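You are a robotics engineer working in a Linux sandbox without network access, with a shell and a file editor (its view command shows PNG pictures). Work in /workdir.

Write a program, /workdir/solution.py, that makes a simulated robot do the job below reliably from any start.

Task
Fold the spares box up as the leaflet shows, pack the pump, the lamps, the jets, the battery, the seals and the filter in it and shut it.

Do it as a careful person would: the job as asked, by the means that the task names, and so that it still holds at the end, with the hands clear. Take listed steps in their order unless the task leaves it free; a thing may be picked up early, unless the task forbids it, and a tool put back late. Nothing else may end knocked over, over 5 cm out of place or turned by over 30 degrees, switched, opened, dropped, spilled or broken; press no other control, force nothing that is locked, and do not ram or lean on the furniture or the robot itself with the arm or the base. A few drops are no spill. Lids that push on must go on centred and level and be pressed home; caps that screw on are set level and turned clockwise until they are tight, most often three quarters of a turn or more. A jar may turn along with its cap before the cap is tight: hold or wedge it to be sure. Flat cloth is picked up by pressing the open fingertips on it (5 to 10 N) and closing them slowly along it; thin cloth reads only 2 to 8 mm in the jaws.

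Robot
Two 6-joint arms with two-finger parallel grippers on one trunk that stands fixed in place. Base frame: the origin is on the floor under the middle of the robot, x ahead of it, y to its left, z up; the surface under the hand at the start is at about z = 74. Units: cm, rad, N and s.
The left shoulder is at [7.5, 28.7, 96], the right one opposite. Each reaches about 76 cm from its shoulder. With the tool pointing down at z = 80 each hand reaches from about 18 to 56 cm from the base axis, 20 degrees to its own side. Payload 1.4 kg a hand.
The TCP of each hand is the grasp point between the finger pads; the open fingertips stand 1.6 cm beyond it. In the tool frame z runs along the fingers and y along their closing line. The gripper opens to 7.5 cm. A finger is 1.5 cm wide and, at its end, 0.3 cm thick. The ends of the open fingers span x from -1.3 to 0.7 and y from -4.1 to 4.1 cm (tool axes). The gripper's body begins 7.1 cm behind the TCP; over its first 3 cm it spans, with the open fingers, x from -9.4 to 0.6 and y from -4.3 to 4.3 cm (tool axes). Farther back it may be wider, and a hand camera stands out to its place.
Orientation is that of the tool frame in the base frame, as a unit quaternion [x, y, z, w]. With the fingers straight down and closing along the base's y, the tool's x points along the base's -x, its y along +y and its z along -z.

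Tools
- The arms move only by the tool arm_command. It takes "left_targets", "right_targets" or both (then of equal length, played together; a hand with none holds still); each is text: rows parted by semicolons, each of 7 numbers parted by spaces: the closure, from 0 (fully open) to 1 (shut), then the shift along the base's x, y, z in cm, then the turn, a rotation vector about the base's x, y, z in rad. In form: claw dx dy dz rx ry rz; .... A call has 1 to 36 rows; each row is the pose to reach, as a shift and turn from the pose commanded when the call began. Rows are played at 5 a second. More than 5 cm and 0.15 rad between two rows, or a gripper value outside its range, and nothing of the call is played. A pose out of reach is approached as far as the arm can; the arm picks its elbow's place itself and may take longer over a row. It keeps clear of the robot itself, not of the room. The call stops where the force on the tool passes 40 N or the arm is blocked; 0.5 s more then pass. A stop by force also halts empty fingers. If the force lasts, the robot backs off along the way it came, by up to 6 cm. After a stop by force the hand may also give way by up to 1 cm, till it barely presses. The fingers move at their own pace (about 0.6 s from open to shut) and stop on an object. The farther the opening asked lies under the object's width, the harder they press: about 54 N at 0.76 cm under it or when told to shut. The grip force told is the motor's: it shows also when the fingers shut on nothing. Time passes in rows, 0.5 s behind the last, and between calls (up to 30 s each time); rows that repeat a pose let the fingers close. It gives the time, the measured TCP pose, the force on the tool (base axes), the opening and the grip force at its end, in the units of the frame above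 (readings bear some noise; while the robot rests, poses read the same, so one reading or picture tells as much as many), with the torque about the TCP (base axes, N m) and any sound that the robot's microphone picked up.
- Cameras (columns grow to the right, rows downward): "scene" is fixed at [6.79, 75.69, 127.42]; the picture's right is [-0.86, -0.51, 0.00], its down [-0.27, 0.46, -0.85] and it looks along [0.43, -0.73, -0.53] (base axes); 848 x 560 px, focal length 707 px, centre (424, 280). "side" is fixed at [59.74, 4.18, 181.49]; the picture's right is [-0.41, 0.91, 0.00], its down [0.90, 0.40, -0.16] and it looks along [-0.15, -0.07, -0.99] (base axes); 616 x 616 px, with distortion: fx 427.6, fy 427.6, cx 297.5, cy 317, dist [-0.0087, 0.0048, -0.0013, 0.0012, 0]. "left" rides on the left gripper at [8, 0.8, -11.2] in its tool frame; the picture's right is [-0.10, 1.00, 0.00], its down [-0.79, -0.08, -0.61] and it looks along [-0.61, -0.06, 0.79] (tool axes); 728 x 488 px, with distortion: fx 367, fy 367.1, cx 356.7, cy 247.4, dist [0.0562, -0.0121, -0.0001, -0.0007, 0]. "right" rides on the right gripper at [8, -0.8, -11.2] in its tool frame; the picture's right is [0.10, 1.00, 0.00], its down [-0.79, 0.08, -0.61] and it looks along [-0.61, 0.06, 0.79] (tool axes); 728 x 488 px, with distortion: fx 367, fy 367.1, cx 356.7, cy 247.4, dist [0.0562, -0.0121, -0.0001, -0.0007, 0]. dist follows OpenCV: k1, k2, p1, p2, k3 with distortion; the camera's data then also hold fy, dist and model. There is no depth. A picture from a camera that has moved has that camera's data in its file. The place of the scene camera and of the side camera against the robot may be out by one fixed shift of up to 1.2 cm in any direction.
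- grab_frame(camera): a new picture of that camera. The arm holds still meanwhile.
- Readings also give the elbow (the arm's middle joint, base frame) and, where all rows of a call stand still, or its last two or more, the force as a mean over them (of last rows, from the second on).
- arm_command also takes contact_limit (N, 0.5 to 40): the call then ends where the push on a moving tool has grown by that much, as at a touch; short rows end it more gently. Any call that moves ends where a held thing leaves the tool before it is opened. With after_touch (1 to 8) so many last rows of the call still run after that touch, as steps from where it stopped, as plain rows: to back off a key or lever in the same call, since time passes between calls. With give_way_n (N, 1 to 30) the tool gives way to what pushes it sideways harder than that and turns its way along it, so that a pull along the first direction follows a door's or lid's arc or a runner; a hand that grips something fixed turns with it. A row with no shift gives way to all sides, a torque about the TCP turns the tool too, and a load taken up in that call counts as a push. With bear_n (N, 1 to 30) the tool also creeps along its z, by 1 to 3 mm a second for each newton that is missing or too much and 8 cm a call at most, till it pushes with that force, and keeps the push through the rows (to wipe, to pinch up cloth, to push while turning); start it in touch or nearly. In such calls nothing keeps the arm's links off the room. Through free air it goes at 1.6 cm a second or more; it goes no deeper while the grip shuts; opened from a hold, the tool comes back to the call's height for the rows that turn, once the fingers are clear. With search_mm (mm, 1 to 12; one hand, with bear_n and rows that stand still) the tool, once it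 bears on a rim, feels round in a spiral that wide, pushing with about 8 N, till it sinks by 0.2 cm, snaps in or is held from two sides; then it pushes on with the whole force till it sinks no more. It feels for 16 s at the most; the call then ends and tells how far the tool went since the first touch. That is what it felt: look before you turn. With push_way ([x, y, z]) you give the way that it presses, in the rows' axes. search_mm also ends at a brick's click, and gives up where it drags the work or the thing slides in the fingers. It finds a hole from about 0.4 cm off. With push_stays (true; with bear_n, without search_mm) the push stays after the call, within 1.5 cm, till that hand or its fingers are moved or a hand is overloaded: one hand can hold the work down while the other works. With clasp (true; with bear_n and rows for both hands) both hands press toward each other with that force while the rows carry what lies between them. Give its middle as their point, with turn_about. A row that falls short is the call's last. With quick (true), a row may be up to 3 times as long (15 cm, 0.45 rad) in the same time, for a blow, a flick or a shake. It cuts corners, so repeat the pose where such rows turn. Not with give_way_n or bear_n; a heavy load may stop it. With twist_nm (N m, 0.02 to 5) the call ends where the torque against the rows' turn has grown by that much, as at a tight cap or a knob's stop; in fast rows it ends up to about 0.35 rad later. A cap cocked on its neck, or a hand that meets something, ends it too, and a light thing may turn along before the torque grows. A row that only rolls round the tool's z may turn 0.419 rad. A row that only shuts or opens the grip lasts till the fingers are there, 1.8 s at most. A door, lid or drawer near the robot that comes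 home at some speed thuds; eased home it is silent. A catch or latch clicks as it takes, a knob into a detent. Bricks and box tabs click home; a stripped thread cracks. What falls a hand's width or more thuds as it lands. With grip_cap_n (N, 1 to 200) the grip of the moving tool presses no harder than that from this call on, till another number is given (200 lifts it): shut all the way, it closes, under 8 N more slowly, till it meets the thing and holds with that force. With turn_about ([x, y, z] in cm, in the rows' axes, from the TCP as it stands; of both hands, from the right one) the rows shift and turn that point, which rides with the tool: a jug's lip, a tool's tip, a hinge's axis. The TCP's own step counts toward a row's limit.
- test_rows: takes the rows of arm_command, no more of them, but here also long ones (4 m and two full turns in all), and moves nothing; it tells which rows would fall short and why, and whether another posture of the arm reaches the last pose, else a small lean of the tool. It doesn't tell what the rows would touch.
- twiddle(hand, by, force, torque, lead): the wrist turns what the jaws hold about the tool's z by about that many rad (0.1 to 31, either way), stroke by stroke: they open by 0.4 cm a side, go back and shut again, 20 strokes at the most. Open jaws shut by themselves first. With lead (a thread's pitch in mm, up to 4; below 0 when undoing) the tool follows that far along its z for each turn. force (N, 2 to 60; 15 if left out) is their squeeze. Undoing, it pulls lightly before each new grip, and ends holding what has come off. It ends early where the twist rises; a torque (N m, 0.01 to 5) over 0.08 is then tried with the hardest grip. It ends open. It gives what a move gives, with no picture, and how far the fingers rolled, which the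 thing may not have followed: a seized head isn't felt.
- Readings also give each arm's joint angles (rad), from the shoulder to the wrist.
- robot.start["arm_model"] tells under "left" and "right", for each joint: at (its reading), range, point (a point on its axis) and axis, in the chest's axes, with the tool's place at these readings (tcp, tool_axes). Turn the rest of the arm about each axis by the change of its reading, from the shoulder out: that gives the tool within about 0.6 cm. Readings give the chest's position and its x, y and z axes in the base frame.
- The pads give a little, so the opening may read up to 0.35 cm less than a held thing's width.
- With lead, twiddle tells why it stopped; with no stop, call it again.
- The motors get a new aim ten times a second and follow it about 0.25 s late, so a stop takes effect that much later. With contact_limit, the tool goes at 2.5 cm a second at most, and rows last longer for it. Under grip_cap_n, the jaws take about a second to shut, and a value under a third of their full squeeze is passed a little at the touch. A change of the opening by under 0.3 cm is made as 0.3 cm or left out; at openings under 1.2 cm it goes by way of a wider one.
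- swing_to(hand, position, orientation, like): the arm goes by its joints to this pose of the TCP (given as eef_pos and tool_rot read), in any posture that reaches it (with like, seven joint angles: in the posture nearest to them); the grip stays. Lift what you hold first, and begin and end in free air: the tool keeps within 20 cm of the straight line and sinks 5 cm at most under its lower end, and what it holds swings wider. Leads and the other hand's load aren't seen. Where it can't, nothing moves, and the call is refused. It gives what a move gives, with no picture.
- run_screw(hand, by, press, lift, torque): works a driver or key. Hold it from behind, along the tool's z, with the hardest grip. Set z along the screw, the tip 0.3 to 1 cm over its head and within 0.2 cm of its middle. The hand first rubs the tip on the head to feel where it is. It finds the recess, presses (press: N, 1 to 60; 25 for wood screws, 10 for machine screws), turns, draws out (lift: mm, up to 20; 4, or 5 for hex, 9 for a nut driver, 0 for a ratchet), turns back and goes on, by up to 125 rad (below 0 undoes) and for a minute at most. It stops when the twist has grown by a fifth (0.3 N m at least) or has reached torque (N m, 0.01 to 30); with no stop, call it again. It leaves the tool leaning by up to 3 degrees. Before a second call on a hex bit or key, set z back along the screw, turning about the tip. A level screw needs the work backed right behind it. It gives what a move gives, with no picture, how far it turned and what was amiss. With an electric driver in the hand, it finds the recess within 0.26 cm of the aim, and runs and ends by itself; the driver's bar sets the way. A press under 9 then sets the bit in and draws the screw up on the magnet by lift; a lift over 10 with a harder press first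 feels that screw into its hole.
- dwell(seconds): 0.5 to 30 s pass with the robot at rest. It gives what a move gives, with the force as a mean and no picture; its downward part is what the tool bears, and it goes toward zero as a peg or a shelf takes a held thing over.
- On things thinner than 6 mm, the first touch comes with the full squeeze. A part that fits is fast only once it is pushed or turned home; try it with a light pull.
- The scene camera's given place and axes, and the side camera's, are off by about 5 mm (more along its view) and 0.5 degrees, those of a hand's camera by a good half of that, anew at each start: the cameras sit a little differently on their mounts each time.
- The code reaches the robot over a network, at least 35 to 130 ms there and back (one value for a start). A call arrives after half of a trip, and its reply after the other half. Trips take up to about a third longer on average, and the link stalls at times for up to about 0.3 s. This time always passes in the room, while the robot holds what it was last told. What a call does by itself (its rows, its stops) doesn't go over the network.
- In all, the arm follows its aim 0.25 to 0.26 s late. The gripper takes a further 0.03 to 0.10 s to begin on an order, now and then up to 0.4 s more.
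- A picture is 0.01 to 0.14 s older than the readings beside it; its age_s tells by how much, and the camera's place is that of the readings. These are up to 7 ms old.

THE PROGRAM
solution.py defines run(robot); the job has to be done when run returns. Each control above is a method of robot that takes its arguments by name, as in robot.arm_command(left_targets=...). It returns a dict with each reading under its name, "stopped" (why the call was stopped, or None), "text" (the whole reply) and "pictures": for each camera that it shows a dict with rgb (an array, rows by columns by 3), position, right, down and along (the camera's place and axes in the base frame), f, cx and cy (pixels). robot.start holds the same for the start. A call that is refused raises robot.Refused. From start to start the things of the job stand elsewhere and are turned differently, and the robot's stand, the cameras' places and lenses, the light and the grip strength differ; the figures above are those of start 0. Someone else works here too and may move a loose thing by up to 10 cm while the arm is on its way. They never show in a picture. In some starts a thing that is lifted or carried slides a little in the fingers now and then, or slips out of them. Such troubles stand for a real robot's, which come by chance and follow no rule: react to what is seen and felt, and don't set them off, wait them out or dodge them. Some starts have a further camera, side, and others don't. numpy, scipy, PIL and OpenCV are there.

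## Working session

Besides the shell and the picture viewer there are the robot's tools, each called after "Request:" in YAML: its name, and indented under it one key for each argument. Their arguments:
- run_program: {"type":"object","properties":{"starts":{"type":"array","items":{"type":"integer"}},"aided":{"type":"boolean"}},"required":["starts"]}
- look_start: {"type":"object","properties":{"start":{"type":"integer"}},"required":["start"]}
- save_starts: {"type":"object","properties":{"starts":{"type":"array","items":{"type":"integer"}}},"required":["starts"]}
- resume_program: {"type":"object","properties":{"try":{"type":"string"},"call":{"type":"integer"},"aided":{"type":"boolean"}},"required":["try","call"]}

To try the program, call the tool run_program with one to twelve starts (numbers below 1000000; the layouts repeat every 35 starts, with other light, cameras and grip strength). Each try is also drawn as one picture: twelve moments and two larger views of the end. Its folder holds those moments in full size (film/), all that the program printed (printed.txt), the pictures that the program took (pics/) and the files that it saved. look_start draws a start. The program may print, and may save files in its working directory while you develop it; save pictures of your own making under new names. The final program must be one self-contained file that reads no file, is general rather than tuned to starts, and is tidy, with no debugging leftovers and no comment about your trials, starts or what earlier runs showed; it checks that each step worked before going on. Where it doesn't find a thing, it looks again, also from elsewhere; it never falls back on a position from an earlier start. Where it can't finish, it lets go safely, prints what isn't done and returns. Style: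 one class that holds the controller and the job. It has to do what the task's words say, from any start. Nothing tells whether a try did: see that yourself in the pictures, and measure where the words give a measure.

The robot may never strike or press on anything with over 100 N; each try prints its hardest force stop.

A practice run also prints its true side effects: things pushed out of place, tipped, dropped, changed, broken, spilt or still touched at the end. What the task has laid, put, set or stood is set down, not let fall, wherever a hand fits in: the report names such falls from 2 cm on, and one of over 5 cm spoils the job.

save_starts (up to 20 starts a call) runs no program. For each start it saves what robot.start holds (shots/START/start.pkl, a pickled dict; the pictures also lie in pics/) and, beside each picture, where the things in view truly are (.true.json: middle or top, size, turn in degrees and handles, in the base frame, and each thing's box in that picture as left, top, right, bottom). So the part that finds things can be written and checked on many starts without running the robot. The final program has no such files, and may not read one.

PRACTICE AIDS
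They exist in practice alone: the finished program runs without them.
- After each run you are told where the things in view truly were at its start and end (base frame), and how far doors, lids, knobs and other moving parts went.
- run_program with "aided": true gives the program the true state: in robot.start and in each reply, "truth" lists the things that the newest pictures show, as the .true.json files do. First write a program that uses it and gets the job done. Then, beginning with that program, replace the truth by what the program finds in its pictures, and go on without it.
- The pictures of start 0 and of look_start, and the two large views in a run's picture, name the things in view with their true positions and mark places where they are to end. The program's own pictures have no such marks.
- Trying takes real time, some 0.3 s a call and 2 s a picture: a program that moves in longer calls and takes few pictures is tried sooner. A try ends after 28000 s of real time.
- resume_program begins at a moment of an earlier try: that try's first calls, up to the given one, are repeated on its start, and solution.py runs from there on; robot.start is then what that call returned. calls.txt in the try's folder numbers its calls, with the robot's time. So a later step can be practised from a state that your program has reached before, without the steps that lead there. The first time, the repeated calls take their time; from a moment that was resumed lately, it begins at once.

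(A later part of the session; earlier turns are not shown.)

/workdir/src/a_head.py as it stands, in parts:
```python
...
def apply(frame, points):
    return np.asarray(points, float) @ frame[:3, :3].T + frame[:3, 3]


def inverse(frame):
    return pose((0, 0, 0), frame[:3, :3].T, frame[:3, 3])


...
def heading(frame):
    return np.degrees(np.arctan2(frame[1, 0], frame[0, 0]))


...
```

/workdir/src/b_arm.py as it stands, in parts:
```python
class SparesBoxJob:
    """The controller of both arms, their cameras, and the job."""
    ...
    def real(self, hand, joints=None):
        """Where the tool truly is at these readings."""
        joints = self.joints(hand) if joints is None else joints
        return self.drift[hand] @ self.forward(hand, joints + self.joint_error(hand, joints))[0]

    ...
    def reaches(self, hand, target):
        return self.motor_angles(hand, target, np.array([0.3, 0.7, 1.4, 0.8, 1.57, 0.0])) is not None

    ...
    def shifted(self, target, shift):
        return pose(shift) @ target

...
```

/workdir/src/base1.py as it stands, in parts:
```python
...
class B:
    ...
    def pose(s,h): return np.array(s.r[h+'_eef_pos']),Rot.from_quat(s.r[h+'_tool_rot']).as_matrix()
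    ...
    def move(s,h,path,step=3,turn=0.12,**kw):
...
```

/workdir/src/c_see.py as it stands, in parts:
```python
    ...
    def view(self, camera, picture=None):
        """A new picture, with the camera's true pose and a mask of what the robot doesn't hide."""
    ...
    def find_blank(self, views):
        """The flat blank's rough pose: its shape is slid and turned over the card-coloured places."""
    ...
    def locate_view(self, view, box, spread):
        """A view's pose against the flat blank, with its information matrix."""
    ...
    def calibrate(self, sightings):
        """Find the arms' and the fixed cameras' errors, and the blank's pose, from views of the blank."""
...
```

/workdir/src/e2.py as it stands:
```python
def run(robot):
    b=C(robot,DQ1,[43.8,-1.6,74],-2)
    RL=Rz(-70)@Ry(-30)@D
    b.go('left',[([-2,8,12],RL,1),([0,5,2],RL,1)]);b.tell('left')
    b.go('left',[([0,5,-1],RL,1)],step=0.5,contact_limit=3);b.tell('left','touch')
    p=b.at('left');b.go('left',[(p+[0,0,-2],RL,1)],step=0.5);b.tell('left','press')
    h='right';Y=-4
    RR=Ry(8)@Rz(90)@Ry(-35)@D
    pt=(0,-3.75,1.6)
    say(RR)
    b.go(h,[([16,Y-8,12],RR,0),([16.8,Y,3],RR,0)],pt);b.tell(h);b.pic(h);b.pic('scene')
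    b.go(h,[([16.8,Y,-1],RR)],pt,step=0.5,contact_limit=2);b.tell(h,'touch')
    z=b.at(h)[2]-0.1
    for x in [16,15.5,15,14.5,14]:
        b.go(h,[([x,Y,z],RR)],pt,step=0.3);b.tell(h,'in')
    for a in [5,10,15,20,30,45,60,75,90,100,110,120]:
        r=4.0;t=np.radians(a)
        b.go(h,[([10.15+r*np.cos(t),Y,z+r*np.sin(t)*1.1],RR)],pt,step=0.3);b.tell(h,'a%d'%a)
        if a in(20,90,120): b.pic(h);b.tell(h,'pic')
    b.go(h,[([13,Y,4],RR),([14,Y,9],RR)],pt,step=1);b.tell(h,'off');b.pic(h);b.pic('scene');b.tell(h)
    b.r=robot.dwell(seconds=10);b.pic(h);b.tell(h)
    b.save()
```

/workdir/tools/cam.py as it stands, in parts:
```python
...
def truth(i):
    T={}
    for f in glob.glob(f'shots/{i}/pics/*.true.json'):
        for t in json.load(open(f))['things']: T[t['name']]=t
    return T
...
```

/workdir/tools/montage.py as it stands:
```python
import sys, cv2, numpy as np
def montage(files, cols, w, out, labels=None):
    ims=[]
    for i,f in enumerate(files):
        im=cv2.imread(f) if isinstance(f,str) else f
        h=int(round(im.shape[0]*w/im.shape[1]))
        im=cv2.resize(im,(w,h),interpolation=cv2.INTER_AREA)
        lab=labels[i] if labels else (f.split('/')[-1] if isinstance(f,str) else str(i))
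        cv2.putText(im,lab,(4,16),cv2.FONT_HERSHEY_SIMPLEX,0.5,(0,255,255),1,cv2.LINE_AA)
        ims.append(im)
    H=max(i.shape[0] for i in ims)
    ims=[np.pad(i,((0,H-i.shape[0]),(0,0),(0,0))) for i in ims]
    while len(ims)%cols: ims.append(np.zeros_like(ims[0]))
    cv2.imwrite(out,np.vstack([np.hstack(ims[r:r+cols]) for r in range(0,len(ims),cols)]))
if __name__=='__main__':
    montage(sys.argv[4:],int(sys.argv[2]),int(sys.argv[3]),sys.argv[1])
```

View /workdir/start0/pics/000_scene.png

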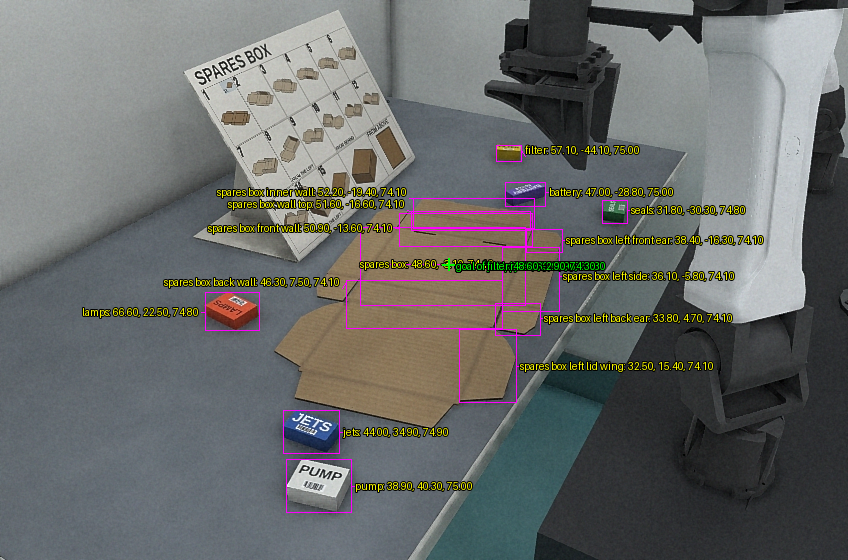

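```bash
cd /workdir; cat src/e1.py; cat tools/cam.py; python3 - <<'E'
import sys; sys.path.insert(0,'tools')
from cam import *
for i in range(35):
    t=truth(i)
    b=[x for x in (t.values() if isinstance(t,dict) else t) if x['name']=='spares box'][0]
    print(i,b['centre'],b['yaw'],end=' | ')
    for x in (t.values() if isinstance(t,dict) else t):
        if not x['name'].startswith('spares'): print(x['name'][:4],[round(v) for v in x['centre'][:2]],round(x.get('yaw',0)),end='; ')
    print()
E
```

```text
def run(robot):
    b=B(robot)
    b.swing('left',[30,35,100],D);b.show('left')
    h='right'
    for p,R in [([35,-10,95],D),([38,-10,88],Rz(30)@D),([38,-5,85],Rz(90)@D),([42,-12,82],Rz(60)@D),([42,-22,82],Rz(90)@D),([45,-5,84],Rz(90)@Ry(-20)@D),([32,-5,84],Rz(0)@D),([50,-8,84],Rz(40)@Ry(-20)@D),([50,-8,84],Rz(120)@D),([40,5,86],Rz(70)@Ry(-20)@D),([40,-10,84],Rz(-40)@D)]:
        b.move(h,[(p,R)]);b.show(h);b.pic(h)
    print(b.r.keys(),b.r['pictures'].keys()); print(b.r['text'])
    b.move(h,[([40,-10,79],Rz(30)@D,1)]);b.show(h);b.pic(h)
    b.move(h,[([40,-10,74],)],step=0.5,contact_limit=3);b.show(h,'touch');print(b.r['text'])
    b.move(h,[(None,),(None,)]);b.show(h,'still')
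    for i in range(5):
        b.move(h,[(b.cmd[h][0]+[0,0,-0.4],),(None,),(None,)]);b.show(h,'press')
    b.pic(h)
    for i in range(8):
        b.move(h,[(b.cmd[h][0]+[0,0,0.4],),(None,),(None,)]);b.show(h,'up')
    for i in range(6):
        b.move(h,[(b.cmd[h][0]+[0.2,0,0],),(None,),(None,)]);b.show(h,'x+')
    for i in range(6):
        b.move(h,[(b.cmd[h][0]+[-0.2,0,0],),(None,),(None,)]);b.show(h,'x-')
    b.move(h,[([35,-35,92],D)])
    h='left'
    for p,R in [([35,10,95],D),([38,10,88],Rz(-30)@D),([38,5,85],Rz(-90)@D),([42,12,82],Rz(-60)@D),([42,22,82],Rz(-90)@D),([45,5,84],Rz(-90)@Ry(-20)@D),([32,5,84],Rz(0)@D),([50,8,84],Rz(-40)@Ry(-20)@D),([50,8,84],Rz(-120)@D),([40,-5,86],Rz(-70)@Ry(-20)@D),([40,10,84],Rz(40)@D),([40,32,84],Rz(-90)@D)]:
        b.move(h,[(p,R)]);b.show(h);b.pic(h)
    b.move(h,[([35,35,92],D)])
    b.pic('scene');b.pic('side')
    b.save()
import numpy as np, cv2, json, pickle, glob
def proj(c,P):
    P=np.asarray(P,float)-np.asarray(c['position'])
    x=P@np.asarray(c['right']);y=P@np.asarray(c['down']);z=P@np.asarray(c['along'])
    z=np.where(z>1e-3,z,1e-3)
    x=x/z;y=y/z
    d=c.get('dist')
    if d is not None:
        k1,k2,p1,p2,k3=d
        r2=np.minimum(x*x+y*y,3.0);g=1+k1*r2+k2*r2*r2+k3*r2**3
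        x,y=x*g+2*p1*x*y+p2*(r2+2*x*x),y*g+p1*(r2+2*y*y)+2*p2*x*y
    return np.stack([c['f']*x+c['cx'],c.get('fy',c['f'])*y+c['cy']],-1)
def ray(c,uv):
    uv=np.asarray(uv,float).reshape(-1,1,2)
    K=np.array([[c['f'],0,c['cx']],[0,c.get('fy',c['f']),c['cy']],[0,0,1]])
    n=cv2.undistortPoints(uv,K,np.array(c.get('dist',np.zeros(5)),float)).reshape(-1,2)
    return n[:,:1]*np.asarray(c['right'])+n[:,1:]*np.asarray(c['down'])+np.asarray(c['along'])
def onz(c,uv,z):
    d=ray(c,uv);p=np.asarray(c['position'])
    return p+d*((z-p[2])/d[:,2:])
def load(f):
    c=json.load(open(f[:-4]+'.json'));c['rgb']=cv2.imread(f)[:,:,::-1].copy();return c
def truth(i):
    T={}
    for f in glob.glob(f'shots/{i}/pics/*.true.json'):
        for t in json.load(open(f))['things']: T[t['name']]=t
    return T
def start(i): return pickle.load(open(f'shots/{i}/start.pkl','rb'))
def rect(c,o,ex,ey,xr,yr,s):
    X,Y=np.meshgrid(np.arange(xr[0],xr[1],1/s),np.arange(yr[0],yr[1],1/s))
    P=np.asarray(o)+X[...,None]*np.asarray(ex)+Y[...,None]*np.asarray(ey)
    uv=proj(c,P).astype(np.float32)
    return cv2.remap(c['rgb'],uv[...,0],uv[...,1],cv2.INTER_CUBIC)
0 [48.6, -3.1, 74.1] 12.0 | pump [39, 40] -166; lamp [67, 22] -5; jets [44, 35] -174; batt [47, -29] 62; seal [32, -30] -78; filt [57, -44] -160; 
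1 [43.8, -1.6, 74.1] -2.0 | pump [28, 37] -70; lamp [47, 41] -29; jets [59, 39] 72; batt [62, -29] 51; seal [39, -31] 42; filt [53, -47] -42; 
2 [43.8, -3.7, 74.1] 0.0 | pump [41, 38] 5; lamp [56, 43] -56; jets [56, 32] 2; batt [28, -23] -9; seal [67, -32] -116; filt [40, -29] 48; 
3 [43.2, 12.3, 74.1] 1.0 | pump [71, 43] -44; lamp [44, 57] 38; jets [60, 52] -36; batt [40, -32] 125; seal [37, -21] 42; filt [50, -16] -66; 
4 [47.5, 1.4, 74.1] -35.0 | pump [37, 29] -128; lamp [52, 40] 10; jets [70, 52] -178; batt [49, -38] -58; seal [35, -21] -89; filt [51, -29] 84; 
5 [53.3, 1.2, 74.1] 17.0 | pump [42, 40] -34; lamp [68, 32] -108; jets [30, 24] -93; batt [57, -28] 148; seal [54, -40] -74; filt [70, -24] -177; 
6 [45.8, -2.4, 74.1] 33.0 | pump [35, 44] 47; lamp [47, 34] 33; jets [43, 42] 107; batt [43, -37] 143; seal [64, -38] 180; filt [64, -22] 54; 
7 [44.3, -2.1, 74.1] -2.0 | pump [70, 34] 91; lamp [42, 38] -5; jets [31, 36] 61; batt [65, -43] 40; seal [53, -44] 135; filt [45, -30] 163; 
8 [45.0, -8.5, 74.1] 45.0 | pump [36, 27] -117; lamp [58, 24] 148; jets [55, 43] 149; batt [36, -43] 2; seal [37, -35] -116; filt [51, -33] 167; 
9 [46.5, -9.6, 74.1] -31.0 | pump [41, 30] 97; lamp [39, 22] -145; jets [40, 47] -106; batt [58, -39] 176; seal [36, -32] 133; filt [46, -49] -49; 
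10 [34.9, 1.3, 74.1] -9.0 | pump [65, 42] -92; lamp [22, 36] 100; jets [49, 41] -56; batt [48, -24] -49; seal [23, -26] 124; filt [32, -39] -131; 
11 [29.1, -7.5, 74.1] 7.0 | pump [45, 24] -166; lamp [23, 39] 55; jets [58, 35] 174; batt [51, -44] 166; seal [43, -37] 58; filt [37, -31] 169; 
12 [49.8, 11.0, 74.1] 146.0 | pump [32, 30] -161; lamp [43, 39] 114; jets [59, 40] -109; batt [30, -27] 12; seal [52, -27] -141; filt [69, -27] -96; 
13 [42.3, 7.0, 74.1] 169.0 | pump [40, 34] -91; lamp [45, 53] 16; jets [64, 32] 118; batt [69, -26] 88; seal [50, -30] -8; filt [34, -35] 140; 
14 [45.7, -4.0, 74.1] 15.0 | pump [53, 30] -47; lamp [69, 39] 93; jets [71, 30] -110; batt [54, -38] -178; seal [34, -34] -135; filt [44, -43] 138; 
15 [36.3, -16.5, 74.1] -2.0 | pump [34, 37] -132; lamp [24, 40] 9; jets [31, 23] 63; batt [24, -47] -16; seal [22, -38] -88; filt [39, -46] -149; 
16 [33.6, -18.3, 74.1] -17.0 | pump [45, 26] 17; lamp [32, 34] -118; jets [40, 38] 167; batt [37, -55] 119; seal [27, -49] -176; filt [58, -26] -165; 
17 [41.9, -5.8, 74.1] -19.0 | pump [37, 35] -26; lamp [50, 42] 179; jets [60, 36] 48; batt [70, -21] 163; seal [52, -44] -5; filt [35, -36] -122; 
18 [47.5, 2.6, 74.1] 11.0 | pump [38, 46] -67; lamp [58, 53] 78; jets [55, 44] 157; batt [46, -23] 32; seal [53, -30] 82; filt [45, -37] 39; 
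19 [42.6, -10.4, 74.1] -16.0 | pump [72, 33] -159; lamp [29, 16] -52; jets [40, 43] -116; batt [54, -41] 31; seal [28, -33] 132; filt [53, -33] -109; 
20 [48.5, -15.7, 74.1] -5.0 | pump [51, 31] -61; lamp [59, 26] -171; jets [72, 34] 99; batt [64, -42] 115; seal [47, -50] -138; filt [71, -38] 171; 
21 [50.1, 5.8, 74.1] 32.0 | pump [57, 52] 44; lamp [46, 55] -157; jets [65, 43] -146; batt [74, -18] -34; seal [50, -24] -28; filt [72, 4] -101; 
22 [46.6, 8.9, 74.1] -6.0 | pump [40, 54] -102; lamp [56, 48] -65; jets [75, 33] 77; batt [66, -11] 132; seal [67, -21] -64; filt [47, -30] -47; 
23 [47.2, -0.9, 74.1] -3.0 | pump [29, 28] 81; lamp [41, 54] -6; jets [29, 42] -138; batt [32, -24] -20; seal [32, -38] 108; filt [46, -25] 1; 
24 [35.7, 10.1, 74.1] 2.0 | pump [61, 39] 53; lamp [48, 45] -114; jets [29, 52] 135; batt [33, -22] 42; seal [64, -27] -7; filt [41, -27] 166; 
25 [41.5, -1.1, 74.1] -1.0 | pump [52, 45] 50; lamp [41, 47] 178; jets [29, 46] -55; batt [52, -35] 143; seal [72, -11] -46; filt [60, -30] -161; 
26 [48.6, 8.1, 74.1] 19.0 | pump [35, 45] -179; lamp [50, 57] -158; jets [64, 27] -107; batt [62, -20] 135; seal [41, -30] -55; filt [68, -28] -3; 
27 [40.5, -14.6, 74.1] -13.0 | pump [30, 29] -178; lamp [35, 21] 67; jets [56, 26] -164; batt [61, -36] 168; seal [47, -55] -27; filt [50, -47] -107; 
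28 [48.5, -13.8, 74.1] -8.0 | pump [51, 42] -170; lamp [71, 16] 74; jets [40, 31] 125; batt [55, -43] -163; seal [42, -48] -126; filt [32, -32] 133; 
29 [37.8, 4.5, 74.1] -30.0 | pump [47, 53] -147; lamp [58, 40] -90; jets [34, 36] -139; batt [33, -27] -101; seal [25, -24] 31; filt [59, -25] 177; 
30 [41.4, -13.3, 74.1] 3.0 | pump [43, 43] -45; lamp [43, 26] 132; jets [56, 35] -118; batt [44, -44] -128; seal [28, -45] 133; filt [59, -34] -83; 
31 [39.7, 6.5, 74.1] 141.0 | pump [52, 29] -146; lamp [42, 44] 157; jets [55, 42] -54; batt [56, -23] -107; seal [47, -29] 80; filt [53, -33] 90; 
32 [48.9, 14.2, 74.1] 34.0 | pump [47, 56] 23; lamp [54, 46] 11; jets [76, 40] 58; batt [63, -9] -96; seal [43, -30] 81; filt [67, -20] -93; 
33 [44.6, 10.4, 74.1] 169.0 | pump [55, 40] 55; lamp [51, 48] 10; jets [41, 37] -86; batt [36, -36] -18; seal [33, -28] 143; filt [58, -21] 89; 
34 [50.7, -5.3, 74.1] -14.0 | pump [48, 40] -130; lamp [69, 29] -28; jets [56, 33] -54; batt [51, -35] -166; seal [42, -34] 157; filt [62, -32] -47; 
```

```bash
cd /workdir; head -20 runs/008_start1/calls.txt; ls runs/008_start1; cat runs/008_start1/dbg.txt | cut -c1-220 | head -50; python3 - <<'E'
import sys; sys.path.insert(0,'tools')
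from cam import *
t=truth(10)
for k,v in t.items(): print(k,v)
E
```

```text
1 3.8 s arm_command
2 5.7 s arm_command
3 7.1 s arm_command
4 11.5 s arm_command
5 11.6 s grab_frame
6 11.6 s grab_frame
7 13.8 s arm_command
8 14.7 s arm_command
9 15.5 s arm_command
10 16.5 s arm_command
11 17.4 s arm_command
12 18.4 s arm_command
13 19.4 s arm_command
14 20.3 s arm_command
15 21.3 s arm_command
16 22.3 s arm_command
17 22.4 s grab_frame
18 23.6 s arm_command
19 24.9 s arm_command
20 26.3 s arm_command
calls.txt
dbg.txt
film
film.png
log.pkl
pics
printed.txt
solution.py
 l t 3.8 at [-0.23  5.13  2.05] cmd-at [ 0.23 -0.13 -0.05] F [-1.45  1.55  0.1 ] {} ([43.8, -1.6, 74.1], -2.0, 0)  
touch l t 5.7 at [0.05 4.97 0.11] cmd-at [-0.    0.01  0.01] F [ 0.02 -0.5  -0.4 ] {} ([43.8, -1.6, 74.1], -2.0, 0) stopped in row 6 (left hand): the force  
press l t 7.1 at [ 0.09  4.98 -0.08] cmd-at [-0.04 -0.01 -1.81] F [-3.72  3.27 10.1 ] {} ([43.8, -1.6, 74.1], -2.0, 0)  
[[-0.08 -0.99 -0.11]
 [-0.82  0.    0.57]
 [-0.57  0.14 -0.81]]
IK short right [ 12.47 -12.92  13.82] 3.2521687364401015 [ 0.17  1.18  0.43  1.46  0.95 -1.31]
IK short right [13.27 -4.92  4.82] 1.3810490677071554 [ 0.31  1.5   0.15  1.37  0.95 -1.14]
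 r t 11.5 at [15.14 -4.49  2.69] cmd-at [0.35 0.02 0.19] F [-1.46 -1.05  1.1 ] {} ([43.8, -1.6, 74.1], -2.0, 0)  
IK short right [13.27 -4.92  0.82] 1.1276129275939342 [ 0.31  1.48  0.33  1.2   0.95 -1.14]
touch r t 13.8 at [16.15 -4.23  0.72] cmd-at [-0.02 -0.    0.03] F [ 0.6  -0.08  1.1 ] {} ([43.8, -1.6, 74.2], -2.0, 0) stopped in row 8 (right hand): the force 
IK short right [12.47 -4.92  2.44] 0.4300173016587384 [ 0.32  1.45  0.35  1.23  0.96 -1.14]
in r t 14.7 at [15.85 -4.15  0.75] cmd-at [-0.22  0.01 -0.14] F [-0.5  -0.12  1.9 ] {} ([43.8, -1.6, 74.2], -2.0, 0)  
in r t 15.5 at [15.88 -4.2   0.7 ] cmd-at [-0.47  0.16 -0.08] F [ 0.66 -1.78  1.7 ] {} ([43.8, -1.6, 74.2], -2.0, 0)  
in r t 16.5 at [17.12 -3.71  2.56] cmd-at [-2.12 -0.29 -1.94] F [1.18 0.64 2.5 ] {} ([43.8, -1.6, 74.2], -2.0, 0)  
in r t 17.4 at [15.86 -4.05  1.8 ] cmd-at [-1.36  0.05 -1.18] F [-2.85 -1.4   2.7 ] {} ([43.7, -1.6, 74.2], -2.0, 0)  
in r t 18.4 at [14.56 -4.4   0.66] cmd-at [-0.57  0.4  -0.04] F [ 0.32 -0.59  1.3 ] {} ([43.7, -1.6, 74.2], -2.0, 0)  
a5 r t 19.4 at [14.36 -4.4   0.71] cmd-at [-0.22  0.4   0.29] F [-3.07 -0.81  0.4 ] {} ([43.7, -1.6, 74.1], -2.0, 0)  
a10 r t 20.3 at [14.13 -4.48  0.7 ] cmd-at [-0.04  0.48  0.68] F [-2.06 -1.27  0.4 ] {} ([43.7, -1.6, 74.1], -2.0, 0)  
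a15 r t 21.3 at [14.09 -4.44  0.77] cmd-at [-0.07  0.44  0.99] F [0.19 0.41 0.6 ] {} ([43.7, -1.6, 74.1], -2.0, 0)  
a20 r t 22.3 at [13.63 -4.42  0.84] cmd-at [0.28 0.42 1.29] F [ 3.56  1.32 -0.8 ] {} ([43.7, -1.6, 74.1], -2.0, 0)  
pic r t 22.3 at [13.63 -4.42  0.84] cmd-at [0.28 0.42 1.29] F [ 3.56  1.32 -0.8 ] {} ([43.7, -1.6, 74.1], -2.0, 0)  
a30 r t 23.6 at [12.92 -4.39  1.29] cmd-at [0.69 0.39 1.53] F [ 4.66  1.26 -1.1 ] {} ([43.7, -1.6, 74.1], -2.0, 0)  
a45 r t 24.9 at [12.1  -4.42  2.12] cmd-at [0.88 0.42 1.61] F [-0.21  0.19 -0.3 ] {} ([43.7, -1.6, 74.1], -2.0, 0)  
a60 r t 26.3 at [11.32 -4.38  2.95] cmd-at [0.83 0.38 1.48] F [ 1.31 -0.15  0.1 ] {} ([43.7, -1.6, 74.1], -2.0, 0)  
a75 r t 27.7 at [10.25 -4.41  3.32] cmd-at [0.94 0.41 1.55] F [ 1.    0.13 -0.1 ] {} ([43.7, -1.6, 74.1], -2.0, 0)  
a90 r t 29.0 at [ 9.28 -4.42  3.59] cmd-at [0.87 0.42 1.43] F [1.69 0.26 0.  ] {} ([43.7, -1.6, 74.1], -2.0, 0)  
pic r t 29.0 at [ 9.28 -4.42  3.59] cmd-at [0.87 0.42 1.43] F [1.69 0.26 0.  ] {} ([43.7, -1.6, 74.1], -2.0, 0)  
a100 r t 30.2 at [ 8.57 -4.44  3.41] cmd-at [0.88 0.44 1.54] F [0.59 0.32 0.1 ] {} ([43.7, -1.6, 74.1], -2.0, 0)  
a110 r t 31.4 at [ 7.96 -4.43  3.39] cmd-at [0.83 0.43 1.36] F [ 0.8   0.03 -0.5 ] {} ([43.7, -1.6, 74.1], -2.0, 0)  
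a120 r t 32.6 at [ 7.29 -4.44  3.02] cmd-at [0.86 0.44 1.41] F [2.88 0.7  0.4 ] {} ([43.7, -1.6, 74.1], -2.0, 0)  
pic r t 32.6 at [ 7.29 -4.44  3.02] cmd-at [0.86 0.44 1.41] F [2.88 0.7  0.4 ] {} ([43.7, -1.6, 74.1], -2.0, 0)  
off r t 35.5 at [12.64 -4.27  7.07] cmd-at [1.36 0.27 1.93] F [2.27 0.88 0.  ] {} ([43.7, -1.6, 74.1], -2.0, 0)  
 r t 35.5 at [12.64 -4.27  7.07] cmd-at [1.36 0.27 1.93] F [2.27 0.88 0.  ] {} ([43.7, -1.6, 74.1], -2.0, 0)  
 r t 46.2 at [12.61 -4.4   6.89] cmd-at [1.38 0.39 2.11] F [1.67 0.86 0.4 ] {} ([43.7, -1.6, 74.1], -2.0, 0)  
spares box {'name': 'spares box', 'centre': [34.9, 1.3, 74.1], 'size': [20.3, 16.3, 0.3], 'yaw': -9.0, 'tilt': 0, 'foot_top_z': [74.0, 74.3], 'box': [118, 14, 307, 224]}
pump {'name': 'pump', 'centre': [64.8, 42.1, 75.0], 'size': [5.0, 3.6, 2.0], 'yaw': -92.0, 'tilt': 0, 'foot_top_z': [74.0, 76.0]}
spares box inside {'name': 'spares box inside', 'top': [34.9, 1.5, 74.3], 'size': [17.6, 12.6], 'yaw': -9.0}
lamps {'name': 'lamps', 'centre': [21.8, 36.0, 74.8], 'size': [5.6, 4.0, 1.7], 'yaw': 100.0, 'tilt': 0, 'foot_top_z': [74.0, 75.7]}
jets {'name': 'jets', 'centre': [48.6, 41.2, 74.9], 'size': [5.2, 2.6, 1.8], 'yaw': -56.0, 'tilt': 0, 'foot_top_z': [74.0, 75.8], 'box': [554, 207, 613, 251]}
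battery {'name': 'battery', 'centre': [47.7, -23.5, 75.0], 'size': [7.0, 2.2, 2.0], 'yaw': -49.0, 'tilt': 0, 'foot_top_z': [74.0, 76.0], 'box': [41, 224, 89, 273]}
seals {'name': 'seals', 'centre': [22.6, -26.4, 74.8], 'size': [4.4, 3.4, 1.7], 'yaw': 124.0, 'tilt': 0, 'foot_top_z': [74.0, 75.7]}
filter {'name': 'filter', 'centre': [32.2, -39.1, 75.0], 'size': [4.6, 2.4, 2.1], 'yaw': -131.0, 'tilt': 0, 'foot_top_z': [74.0, 76.1]}
spares box left back ear {'name': 'spares box left back ear', 'centre': [23.9, 13.9, 74.1], 'handles': [[25.2, 16.0, 74.1]], 'moves': 'turns', 'axis': [0.99, -0.15, 0.0], 'pivot': [23.3, 11.0, 74.1], 'now': 0.0, 'shut_open': [90.0, 0.0], 'box': [301, -2, 371, 38]}
spares box back wall {'name': 'spares box back wall', 'centre': [36.5, 12.0, 74.1], 'moves': 'turns', 'axis': [0.99, -0.15, 0.0], 'pivot': [36.1, 9.4, 74.1], 'now': -0.0, 'shut_open': [90.0, 0.0], 'box': [305, 37, 365, 227]}
spares box left lid wing {'name': 'spares box left lid wing', 'centre': [26.5, 24.3, 74.1], 'handles': [[25.1, 25.8, 74.1]], 'moves': 'turns', 'axis': [0.15, 0.99, 0.0], 'pivot': [28.5, 23.7, 74.1], 'now': 0.0, 'shut_open': [90.0, 0.0], 'box': [370, -3, 523, 62]}
spares box lid {'name': 'spares box lid', 'centre': [38.1, 22.2, 74.1], 'moves': 'turns', 'axis': [0.99, -0.15, 0.0], 'pivot': [36.9, 14.6, 74.1], 'now': 0.0, 'shut_open': [90.0, 0.0], 'box': [350, 45, 529, 231]}
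spares box left side {'name': 'spares box left side', 'centre': [22.2, 3.3, 74.1], 'moves': 'turns', 'axis': [0.15, 0.99, 0.0], 'pivot': [24.9, 2.9, 74.1], 'now': 0.0, 'shut_open': [90.0, 0.0], 'box': [116, -5, 303, 37]}
spares box lid flap {'name': 'spares box lid flap', 'centre': [39.6, 32.0, 74.1], 'handles': [[39.8, 33.4, 74.1]], 'moves': 'turns', 'axis': [0.99, -0.15, 0.0], 'pivot': [39.2, 29.8, 74.1], 'now': 0.0, 'shut_open': [90.0, 0.0], 'box': [477, 66, 569, 228]}
spares box right back ear {'name': 'spares box right back ear', 'centre': [49.2, 10.0, 74.1], 'handles': [[49.1, 12.3, 74.1]], 'moves': 'turns', 'axis': [0.99, -0.15, 0.0], 'pivot': [48.8, 7.1, 74.1], 'now': 0.0, 'shut_open': [90.0, 0.0], 'box': [305, 225, 352, 258]}
spares box right lid wing {'name': 'spares box right lid wing', 'centre': [49.7, 20.8, 74.1], 'handles': [[51.6, 21.8, 74.1]], 'moves': 'turns', 'axis': [-0.15, -0.99, 0.0], 'pivot': [47.7, 20.8, 74.1], 'now': 0.0, 'shut_open': [90.0, 0.0], 'box': [355, 224, 450, 259]}
```

Request:
look_start:
  start: 10

```text
t: 0.0
left_eef_pos: [29.39, 15.8, 100.96]
left_tool_rot: [0.0, 1.0, -0.004, 0.0]
left_contact_force: [-0.3, 0.0, 0.3]
left_moment: [0.02, -0.01, 0.01]
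left_width: 7.49
left_grip_force: 0.1
left_joint angles: [0.468, 0.155, 0.0, 1.541, 1.443, 1.562, 0.468]
left_elbow: [11.39, 27.3, 122.1]
right_eef_pos: [34.94, -49.84, 95.17]
right_tool_rot: [0.001, 1.0, -0.01, 0.002]
right_contact_force: [-0.2, 0.1, -0.5]
right_moment: [-0.04, 0.04, -0.02]
right_width: 7.49
right_grip_force: 0.0
right_joint angles: [-0.531, 0.442, 0.0, 1.396, 1.292, 1.587, -0.529]
right_elbow: [17.41, -36.7, 119.92]
chest position: [-0.01, -0.01, 96.0]
chest axes: [[1.0, 0.0, 0.0], [0.0, 1.0, 0.0], [0.0, 0.0, 1.0]]
pictures: runs/009_start10/pics/000_scene.png, runs/009_start10/pics/000_right.png, runs/009_start10/pics/000_left.png, runs/009_start10/pics/000_side.png
```

```bash
cd /workdir; python3 tools/montage.py tmp/m.png 2 800 runs/009_start10/pics/000_scene.png runs/009_start10/pics/000_left.png runs/009_start10/pics/000_side.png runs/008_start1/film/$(ls runs/008_start1/film | sed -n 5p); ls runs/008_start1/film
```

```text
00_0s.png
01_6s.png
02_12s.png
03_12s.png
04_17s.png
05_24s.png
06_24s.png
07_29s.png
08_36s.png
09_36s.png
10_46s.png
11_46s.png
```

View /workdir/tmp/m.png

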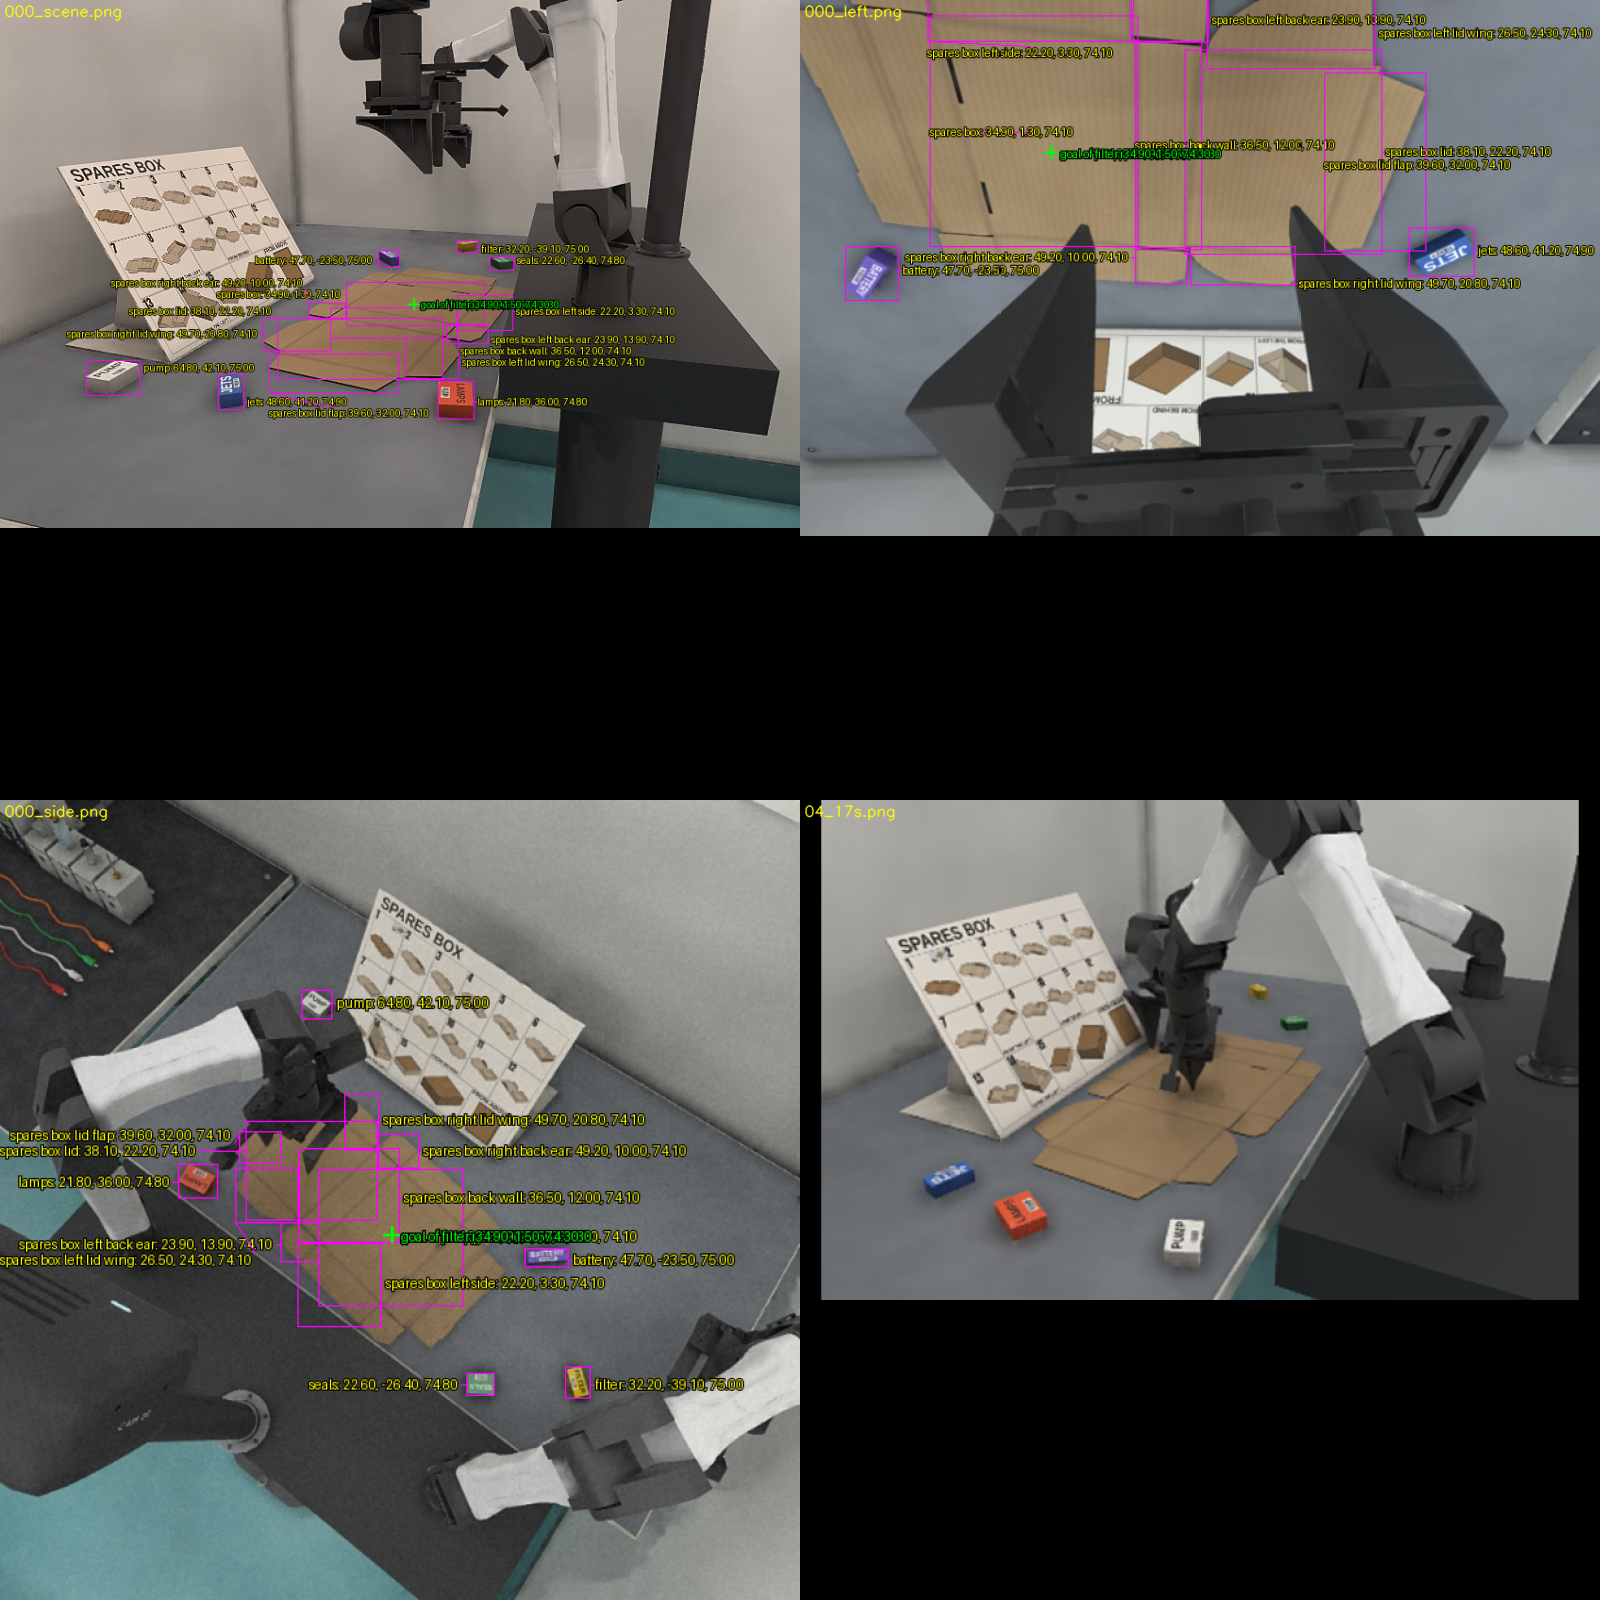

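```bash
cd /workdir; cat > src/z_dev.py <<'E'

# ======================================================================= development only
import pickle, base64, zlib, time, traceback
np.set_printoptions(precision=2, suppress=True, linewidth=200)
_dbg = open("dbg.txt", "w")
def say(*a):
    print(*[round(float(x), 2) if isinstance(x, (float, np.floating)) else x for x in a], file=_dbg, flush=True)

SHORT = {"right side": "S+", "left side": "S-", "right front ear": "F+", "left front ear": "F-", "right back ear": "B+",
         "left back ear": "B-", "front wall": "fr", "wall top": "top", "inner wall": "in", "back wall": "bk", "lid": "lid",
         "lid flap": "flap", "right lid wing": "W+", "left lid wing": "W-"}

class Spy:
    def __init__(s, robot, n=0):
        s._r, s.n, s.start, s.Refused = robot, n, robot.start, robot.Refused
        s.truth = {t["name"]: t for t in robot.start.get("truth", [])}
        s.fresh = set(s.truth)
    def __getattr__(s, name):
        f = getattr(s._r, name)
        def call(**kw):
            s.n += 1
            try:
                r = f(**kw)
            except s.Refused as e:
                say("REFUSED", name, e); raise
            s.truth.update({t["name"]: t for t in r.get("truth", [])})
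            s.fresh = {t["name"] for t in r.get("truth", [])}
            for l in r["text"].split("\n"):
                if any(w in l for w in ("sound", "click", "hear", "thud", "short")): say("   !", s.n, l[:200])
            if r.get("stopped") and "contact_limit" not in kw: say("   ! stopped", s.n, r["stopped"][:150])
            return r
        return call

class Dev(SparesBoxJob):
    def __init__(s, robot, state=None):
        if state is None:
            super().__init__(Spy(robot))
        else:
            d = pickle.loads(zlib.decompress(base64.b64decode(state)))
            s.robot = Spy(robot, d.pop("_n")); s.__dict__.update(d)
        s.shots = []
    def ck(s, name):
        d = {k: v for k, v in s.__dict__.items() if k not in ("robot", "shots", "sightings")}
        d["reading"] = {k: v for k, v in s.reading.items() if k not in ("pictures", "truth")}
        d["_n"] = s.robot.n
        pickle.dump(d, open(f"ck_{name}.pkl", "wb"))
        say("== checkpoint", name, "call", s.robot.n, "t", s.reading["t"])
    def angles(s):
        return " ".join(f"{SHORT[k[11:]]}{'' if k in s.robot.fresh else '?'}={t['now']:.0f}" for k, t in s.robot.truth.items() if "now" in t and abs(t["now"]) > 0.5)
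    def tell(s, hand, tag="", point=TIP):
        back = inverse(s.box); at = apply(back @ s.real(hand), point); b = s.robot.truth.get("spares box")
        say(f"{s.robot.n} t={s.reading['t']}", tag, hand[0], "at", at, "aim-at", apply(back @ s.aim(hand), point) - at,
            "F", back[:3, :3] @ s.reading[hand + "_contact_force"], "w", s.reading[hand + "_width"], "|", s.angles(), "|",
            (b["centre"], b["yaw"], b["tilt"]) if b else "", "STOP" if s.reading.get("stopped") else "")
    def pic(s, camera):
        return s.robot.grab_frame(camera=camera)
E
cat > tools/build.py <<'E'
"""build.py [exp.py [ck.pkl]] : no args -> the final program"""
import sys,glob,base64,zlib,pickle
parts=sorted(glob.glob('src/[a-h]_*.py'))
txt=''.join(open(f).read() for f in parts)
if len(sys.argv)>1:
    txt+=open('src/z_dev.py').read()
    st=None
    if len(sys.argv)>2:
        raw=open(sys.argv[2],'rb').read();st=base64.b64encode(zlib.compress(raw)).decode();print('resume at call',pickle.loads(raw)['_n'])
    txt+='\nSTATE = %r\n'%st+open(sys.argv[1]).read()
    txt+='''
def run(robot):
    s = Exp(robot, STATE)
    try:
        s.exp()
    except Exception:
        say(traceback.format_exc()); print(traceback.format_exc()[-400:])
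    if s.shots: pickle.dump(s.shots, open("shots.pkl", "wb"))
'''
else:
    txt+='\n\ndef run(robot):\n    SparesBoxJob(robot).run()\n'
open('solution.py','w').write(txt);compile(txt,'solution.py','exec');print(len(txt.split('\n')),'lines')
E
mkdir -p exp old; mv src/base0.py src/base1.py src/e1.py src/e2.py old/
cat > exp/x1.py <<'E'
class Exp(Dev):
    def exp(s):
        start=s.robot.start
        V=[s.view(c,start['pictures'][c]) for c in start['pictures']]
        s.box=s.find_blank(V);say(s.box[:3,3],heading(s.box))
        S=[]
        def add(v,spread=np.array([1.5,1.5,1.5,.06,.06,.06])):
            a=s.locate_view(v,s.box,spread)
            say(v['camera'],a is not None)
            if a:S.append(a)
        for v in V: add(v)
        c=s.box[:3,3].copy()
        for h,m in (('right',1),('left',-1)):
            o='left' if h=='right' else 'right'
            s.move(o,pose((30,m*38,96),DOWN))
            for p,R in [((0,-8,18),DOWN),((0,-8,12),rot('z',m*40)@DOWN),((2,-2,9),rot('z',m*90)@DOWN),((8,-5,8),rot('z',m*80)@rot('y',-25)@DOWN),((-3,-3,9),rot('z',m*50)@rot('y',-25)@DOWN),((0,-18,8),rot('z',m*90)@DOWN),((-2,-5,9),DOWN)]:
                T=pose(c+np.array(p)*(1,m,1),R)
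                if not s.reaches(h,T): say('skip',p);continue
                s.move(h,T);v=s.view(h);s.shots.append((v['rgb'].astype(np.uint8),{k:x for k,x in v.items() if k not in('rgb','warm','light','tint','clear')},{k:x for k,x in s.reading.items() if k!='pictures'}));add(v)
            say(s.calibrate(S).std(1))
        s.move('left',pose((30,30,92),DOWN))
        say(s.box[:3,3],heading(s.box),{h:np.degrees(s.arm_error[h]) for h in HANDS})
        s.ck('cal')
        B=s.box
        RL=rot('z',-70)@rot('y',-30)@DOWN
        s.move('left',1,B@pose((-2,8,12),RL,TIP),B@pose((0,5,2),RL,TIP));s.tell('left')
        s.move('left',B@pose((0,5,-1),RL,TIP),step=0.5,contact_limit=3);s.tell('left','touch')
        s.move('left',s.shifted(s.aim('left'),(0,0,-2)),step=0.5);s.tell('left','press')
        s.ck('held')
        h='right';Y=-4
        RR=rot('y',8)@rot('z',90)@rot('y',-25)@DOWN
        pt=(0,-3.75,1.5)
        P=lambda *p:B@pose(p,RR,pt)
        s.move(h,P(14,Y-8,12),P(16.8,Y,3));s.tell(h,'',pt);s.pic(h);s.pic('scene')
        s.move(h,P(16.8,Y,-1),step=0.5,contact_limit=2);s.tell(h,'touch',pt)
        z=apply(inverse(B)@s.real(h),pt)[2]-0.2
        for x in [16,15.5,15,14.5,14]:
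            s.move(h,P(x,Y,z),step=0.3);s.tell(h,'in',pt)
        s.pic(h)
        for a in [5,10,15,20,30,45,60,75,90,100,110,120]:
            r=4.0;t=np.radians(a)
            s.move(h,P(10.15+r*np.cos(t),Y,z+r*np.sin(t)*1.1),step=0.3);s.tell(h,'a%d'%a,pt)
            if a in(20,90,120): s.pic(h);s.tell(h,'pic',pt)
        s.move(h,P(13,Y,4),P(14,Y,9),step=1);s.tell(h,'off',pt);s.pic(h);s.pic('scene');s.tell(h,'',pt)
        s.reading=s.robot.dwell(seconds=10);s.pic(h);s.tell(h,'',pt)
E
python3 tools/build.py exp/x1.py
```

```text
741 lines
```

Request:
run_program:
  starts: [10]
  aided: true

```text
start 10: the program ran to its end; ended at 87 s after 64 calls; force stops 0; side effects: spares box is still touched; picture: runs/010_start10/film.png
truly, at the start (base frame, cm): spares box middle [34.9, 1.3, 74.1], turned -9.0 degrees; pump middle [64.8, 42.1, 75.0], turned -92.0 degrees; spares box inside top [34.9, 1.5, 74.3], turned -9.0 degrees; lamps middle [21.8, 36.0, 74.8], turned 100.0 degrees; jets middle [48.6, 41.2, 74.9], turned -56.0 degrees; battery middle [47.7, -23.5, 75.0], turned -49.0 degrees; seals middle [22.6, -26.4, 74.8], turned 124.0 degrees; filter middle [32.2, -39.1, 75.0], turned -131.0 degrees; spares box left back ear middle [23.9, 13.9, 74.1], turned to 0.0 degrees (shut 90.0, open 0.0); spares box back wall middle [36.5, 12.0, 74.1], turned to -0.0 degrees (shut 90.0, open 0.0); spares box left lid wing middle [26.5, 24.3, 74.1], turned to 0.0 degrees (shut 90.0, open 0.0); spares box lid middle [38.1, 22.2, 74.1], turned to 0.0 degrees (shut 90.0, open 0.0); spares box left side middle [22.2, 3.3, 74.1], turned to 0.0 degrees (shut 90.0, open 0.0); spares box lid flap middle [39.6, 32.0, 74.1], turned to 0.0 degrees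 (shut 90.0, open 0.0); spares box right back ear middle [49.2, 10.0, 74.1], turned to 0.0 degrees (shut 90.0, open 0.0); spares box right lid wing middle [49.7, 20.8, 74.1], turned to 0.0 degrees (shut 90.0, open 0.0)
truly, at the end (base frame, cm): spares box middle [34.9, 1.3, 74.1], turned -9.0 degrees; pump middle [64.8, 42.1, 75.0], turned -92.0 degrees; spares box inside top [34.9, 1.5, 74.3], turned -9.0 degrees; lamps middle [21.8, 36.0, 74.8], turned 100.0 degrees; jets middle [48.6, 41.2, 74.9], turned -56.0 degrees; battery middle [47.7, -23.5, 75.0], turned -49.0 degrees; seals middle [22.6, -26.4, 74.8], turned 124.0 degrees; filter middle [32.2, -39.1, 75.0], turned -131.0 degrees; spares box back wall middle [36.5, 12.0, 74.2], turned to 0.0 degrees (shut 90.0, open 0.0); spares box right side middle [47.6, -0.6, 74.2], turned to 0.0 degrees (shut 90.0, open 0.0); spares box right front ear middle [45.9, -11.2, 74.2], turned to -0.0 degrees (shut 90.0, open 0.0); spares box left back ear middle [23.9, 13.9, 74.2], turned to 0.0 degrees (shut 90.0, open 0.0); spares box left side middle [22.2, 3.3, 74.2], turned to 0.0 degrees (shut 90.0, open 0.0); spares box right back ear middle [49.2, 10.0, 74.2], turned to 0.0 degrees (shut 90.0, open 0.0); spares box lid middle [38.1, 22.2, 74.2], turned to -0.0 degrees (shut 90.0, open 0.0); spares box front wall middle [33.3, -9.4, 74.2], turned to 0.0 degrees (shut 90.0, open 0.0)
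truly, parts that move: spares box left back ear turns from 90 (shut) to 0 (open) degrees: 0 at the start, 0 to 0.1 on the way, 0 at the end; spares box back wall turns from 90 (shut) to 0 (open) degrees: -0 at the start, -0 to 0.1 on the way, 0 at the end; spares box left lid wing turns from 90 (shut) to 0 (open) degrees: 0 at the start, 0 to 0 on the way, 0 at the end; spares box lid turns from 90 (shut) to 0 (open) degrees: 0 at the start, 0 to 0 on the way, -0 at the end; spares box left side turns from 90 (shut) to 0 (open) degrees: 0 at the start, 0 to 0 on the way, 0 at the end; spares box lid flap turns from 90 (shut) to 0 (open) degrees: 0 at the start, 0 to 0 on the way, 0 at the end; spares box right back ear turns from 90 (shut) to 0 (open) degrees: 0 at the start, 0 to 0.1 on the way, 0 at the end; spares box right lid wing turns from 90 (shut) to 0 (open) degrees: 0 at the start, 0 to 0 on the way, 0 at the end
```

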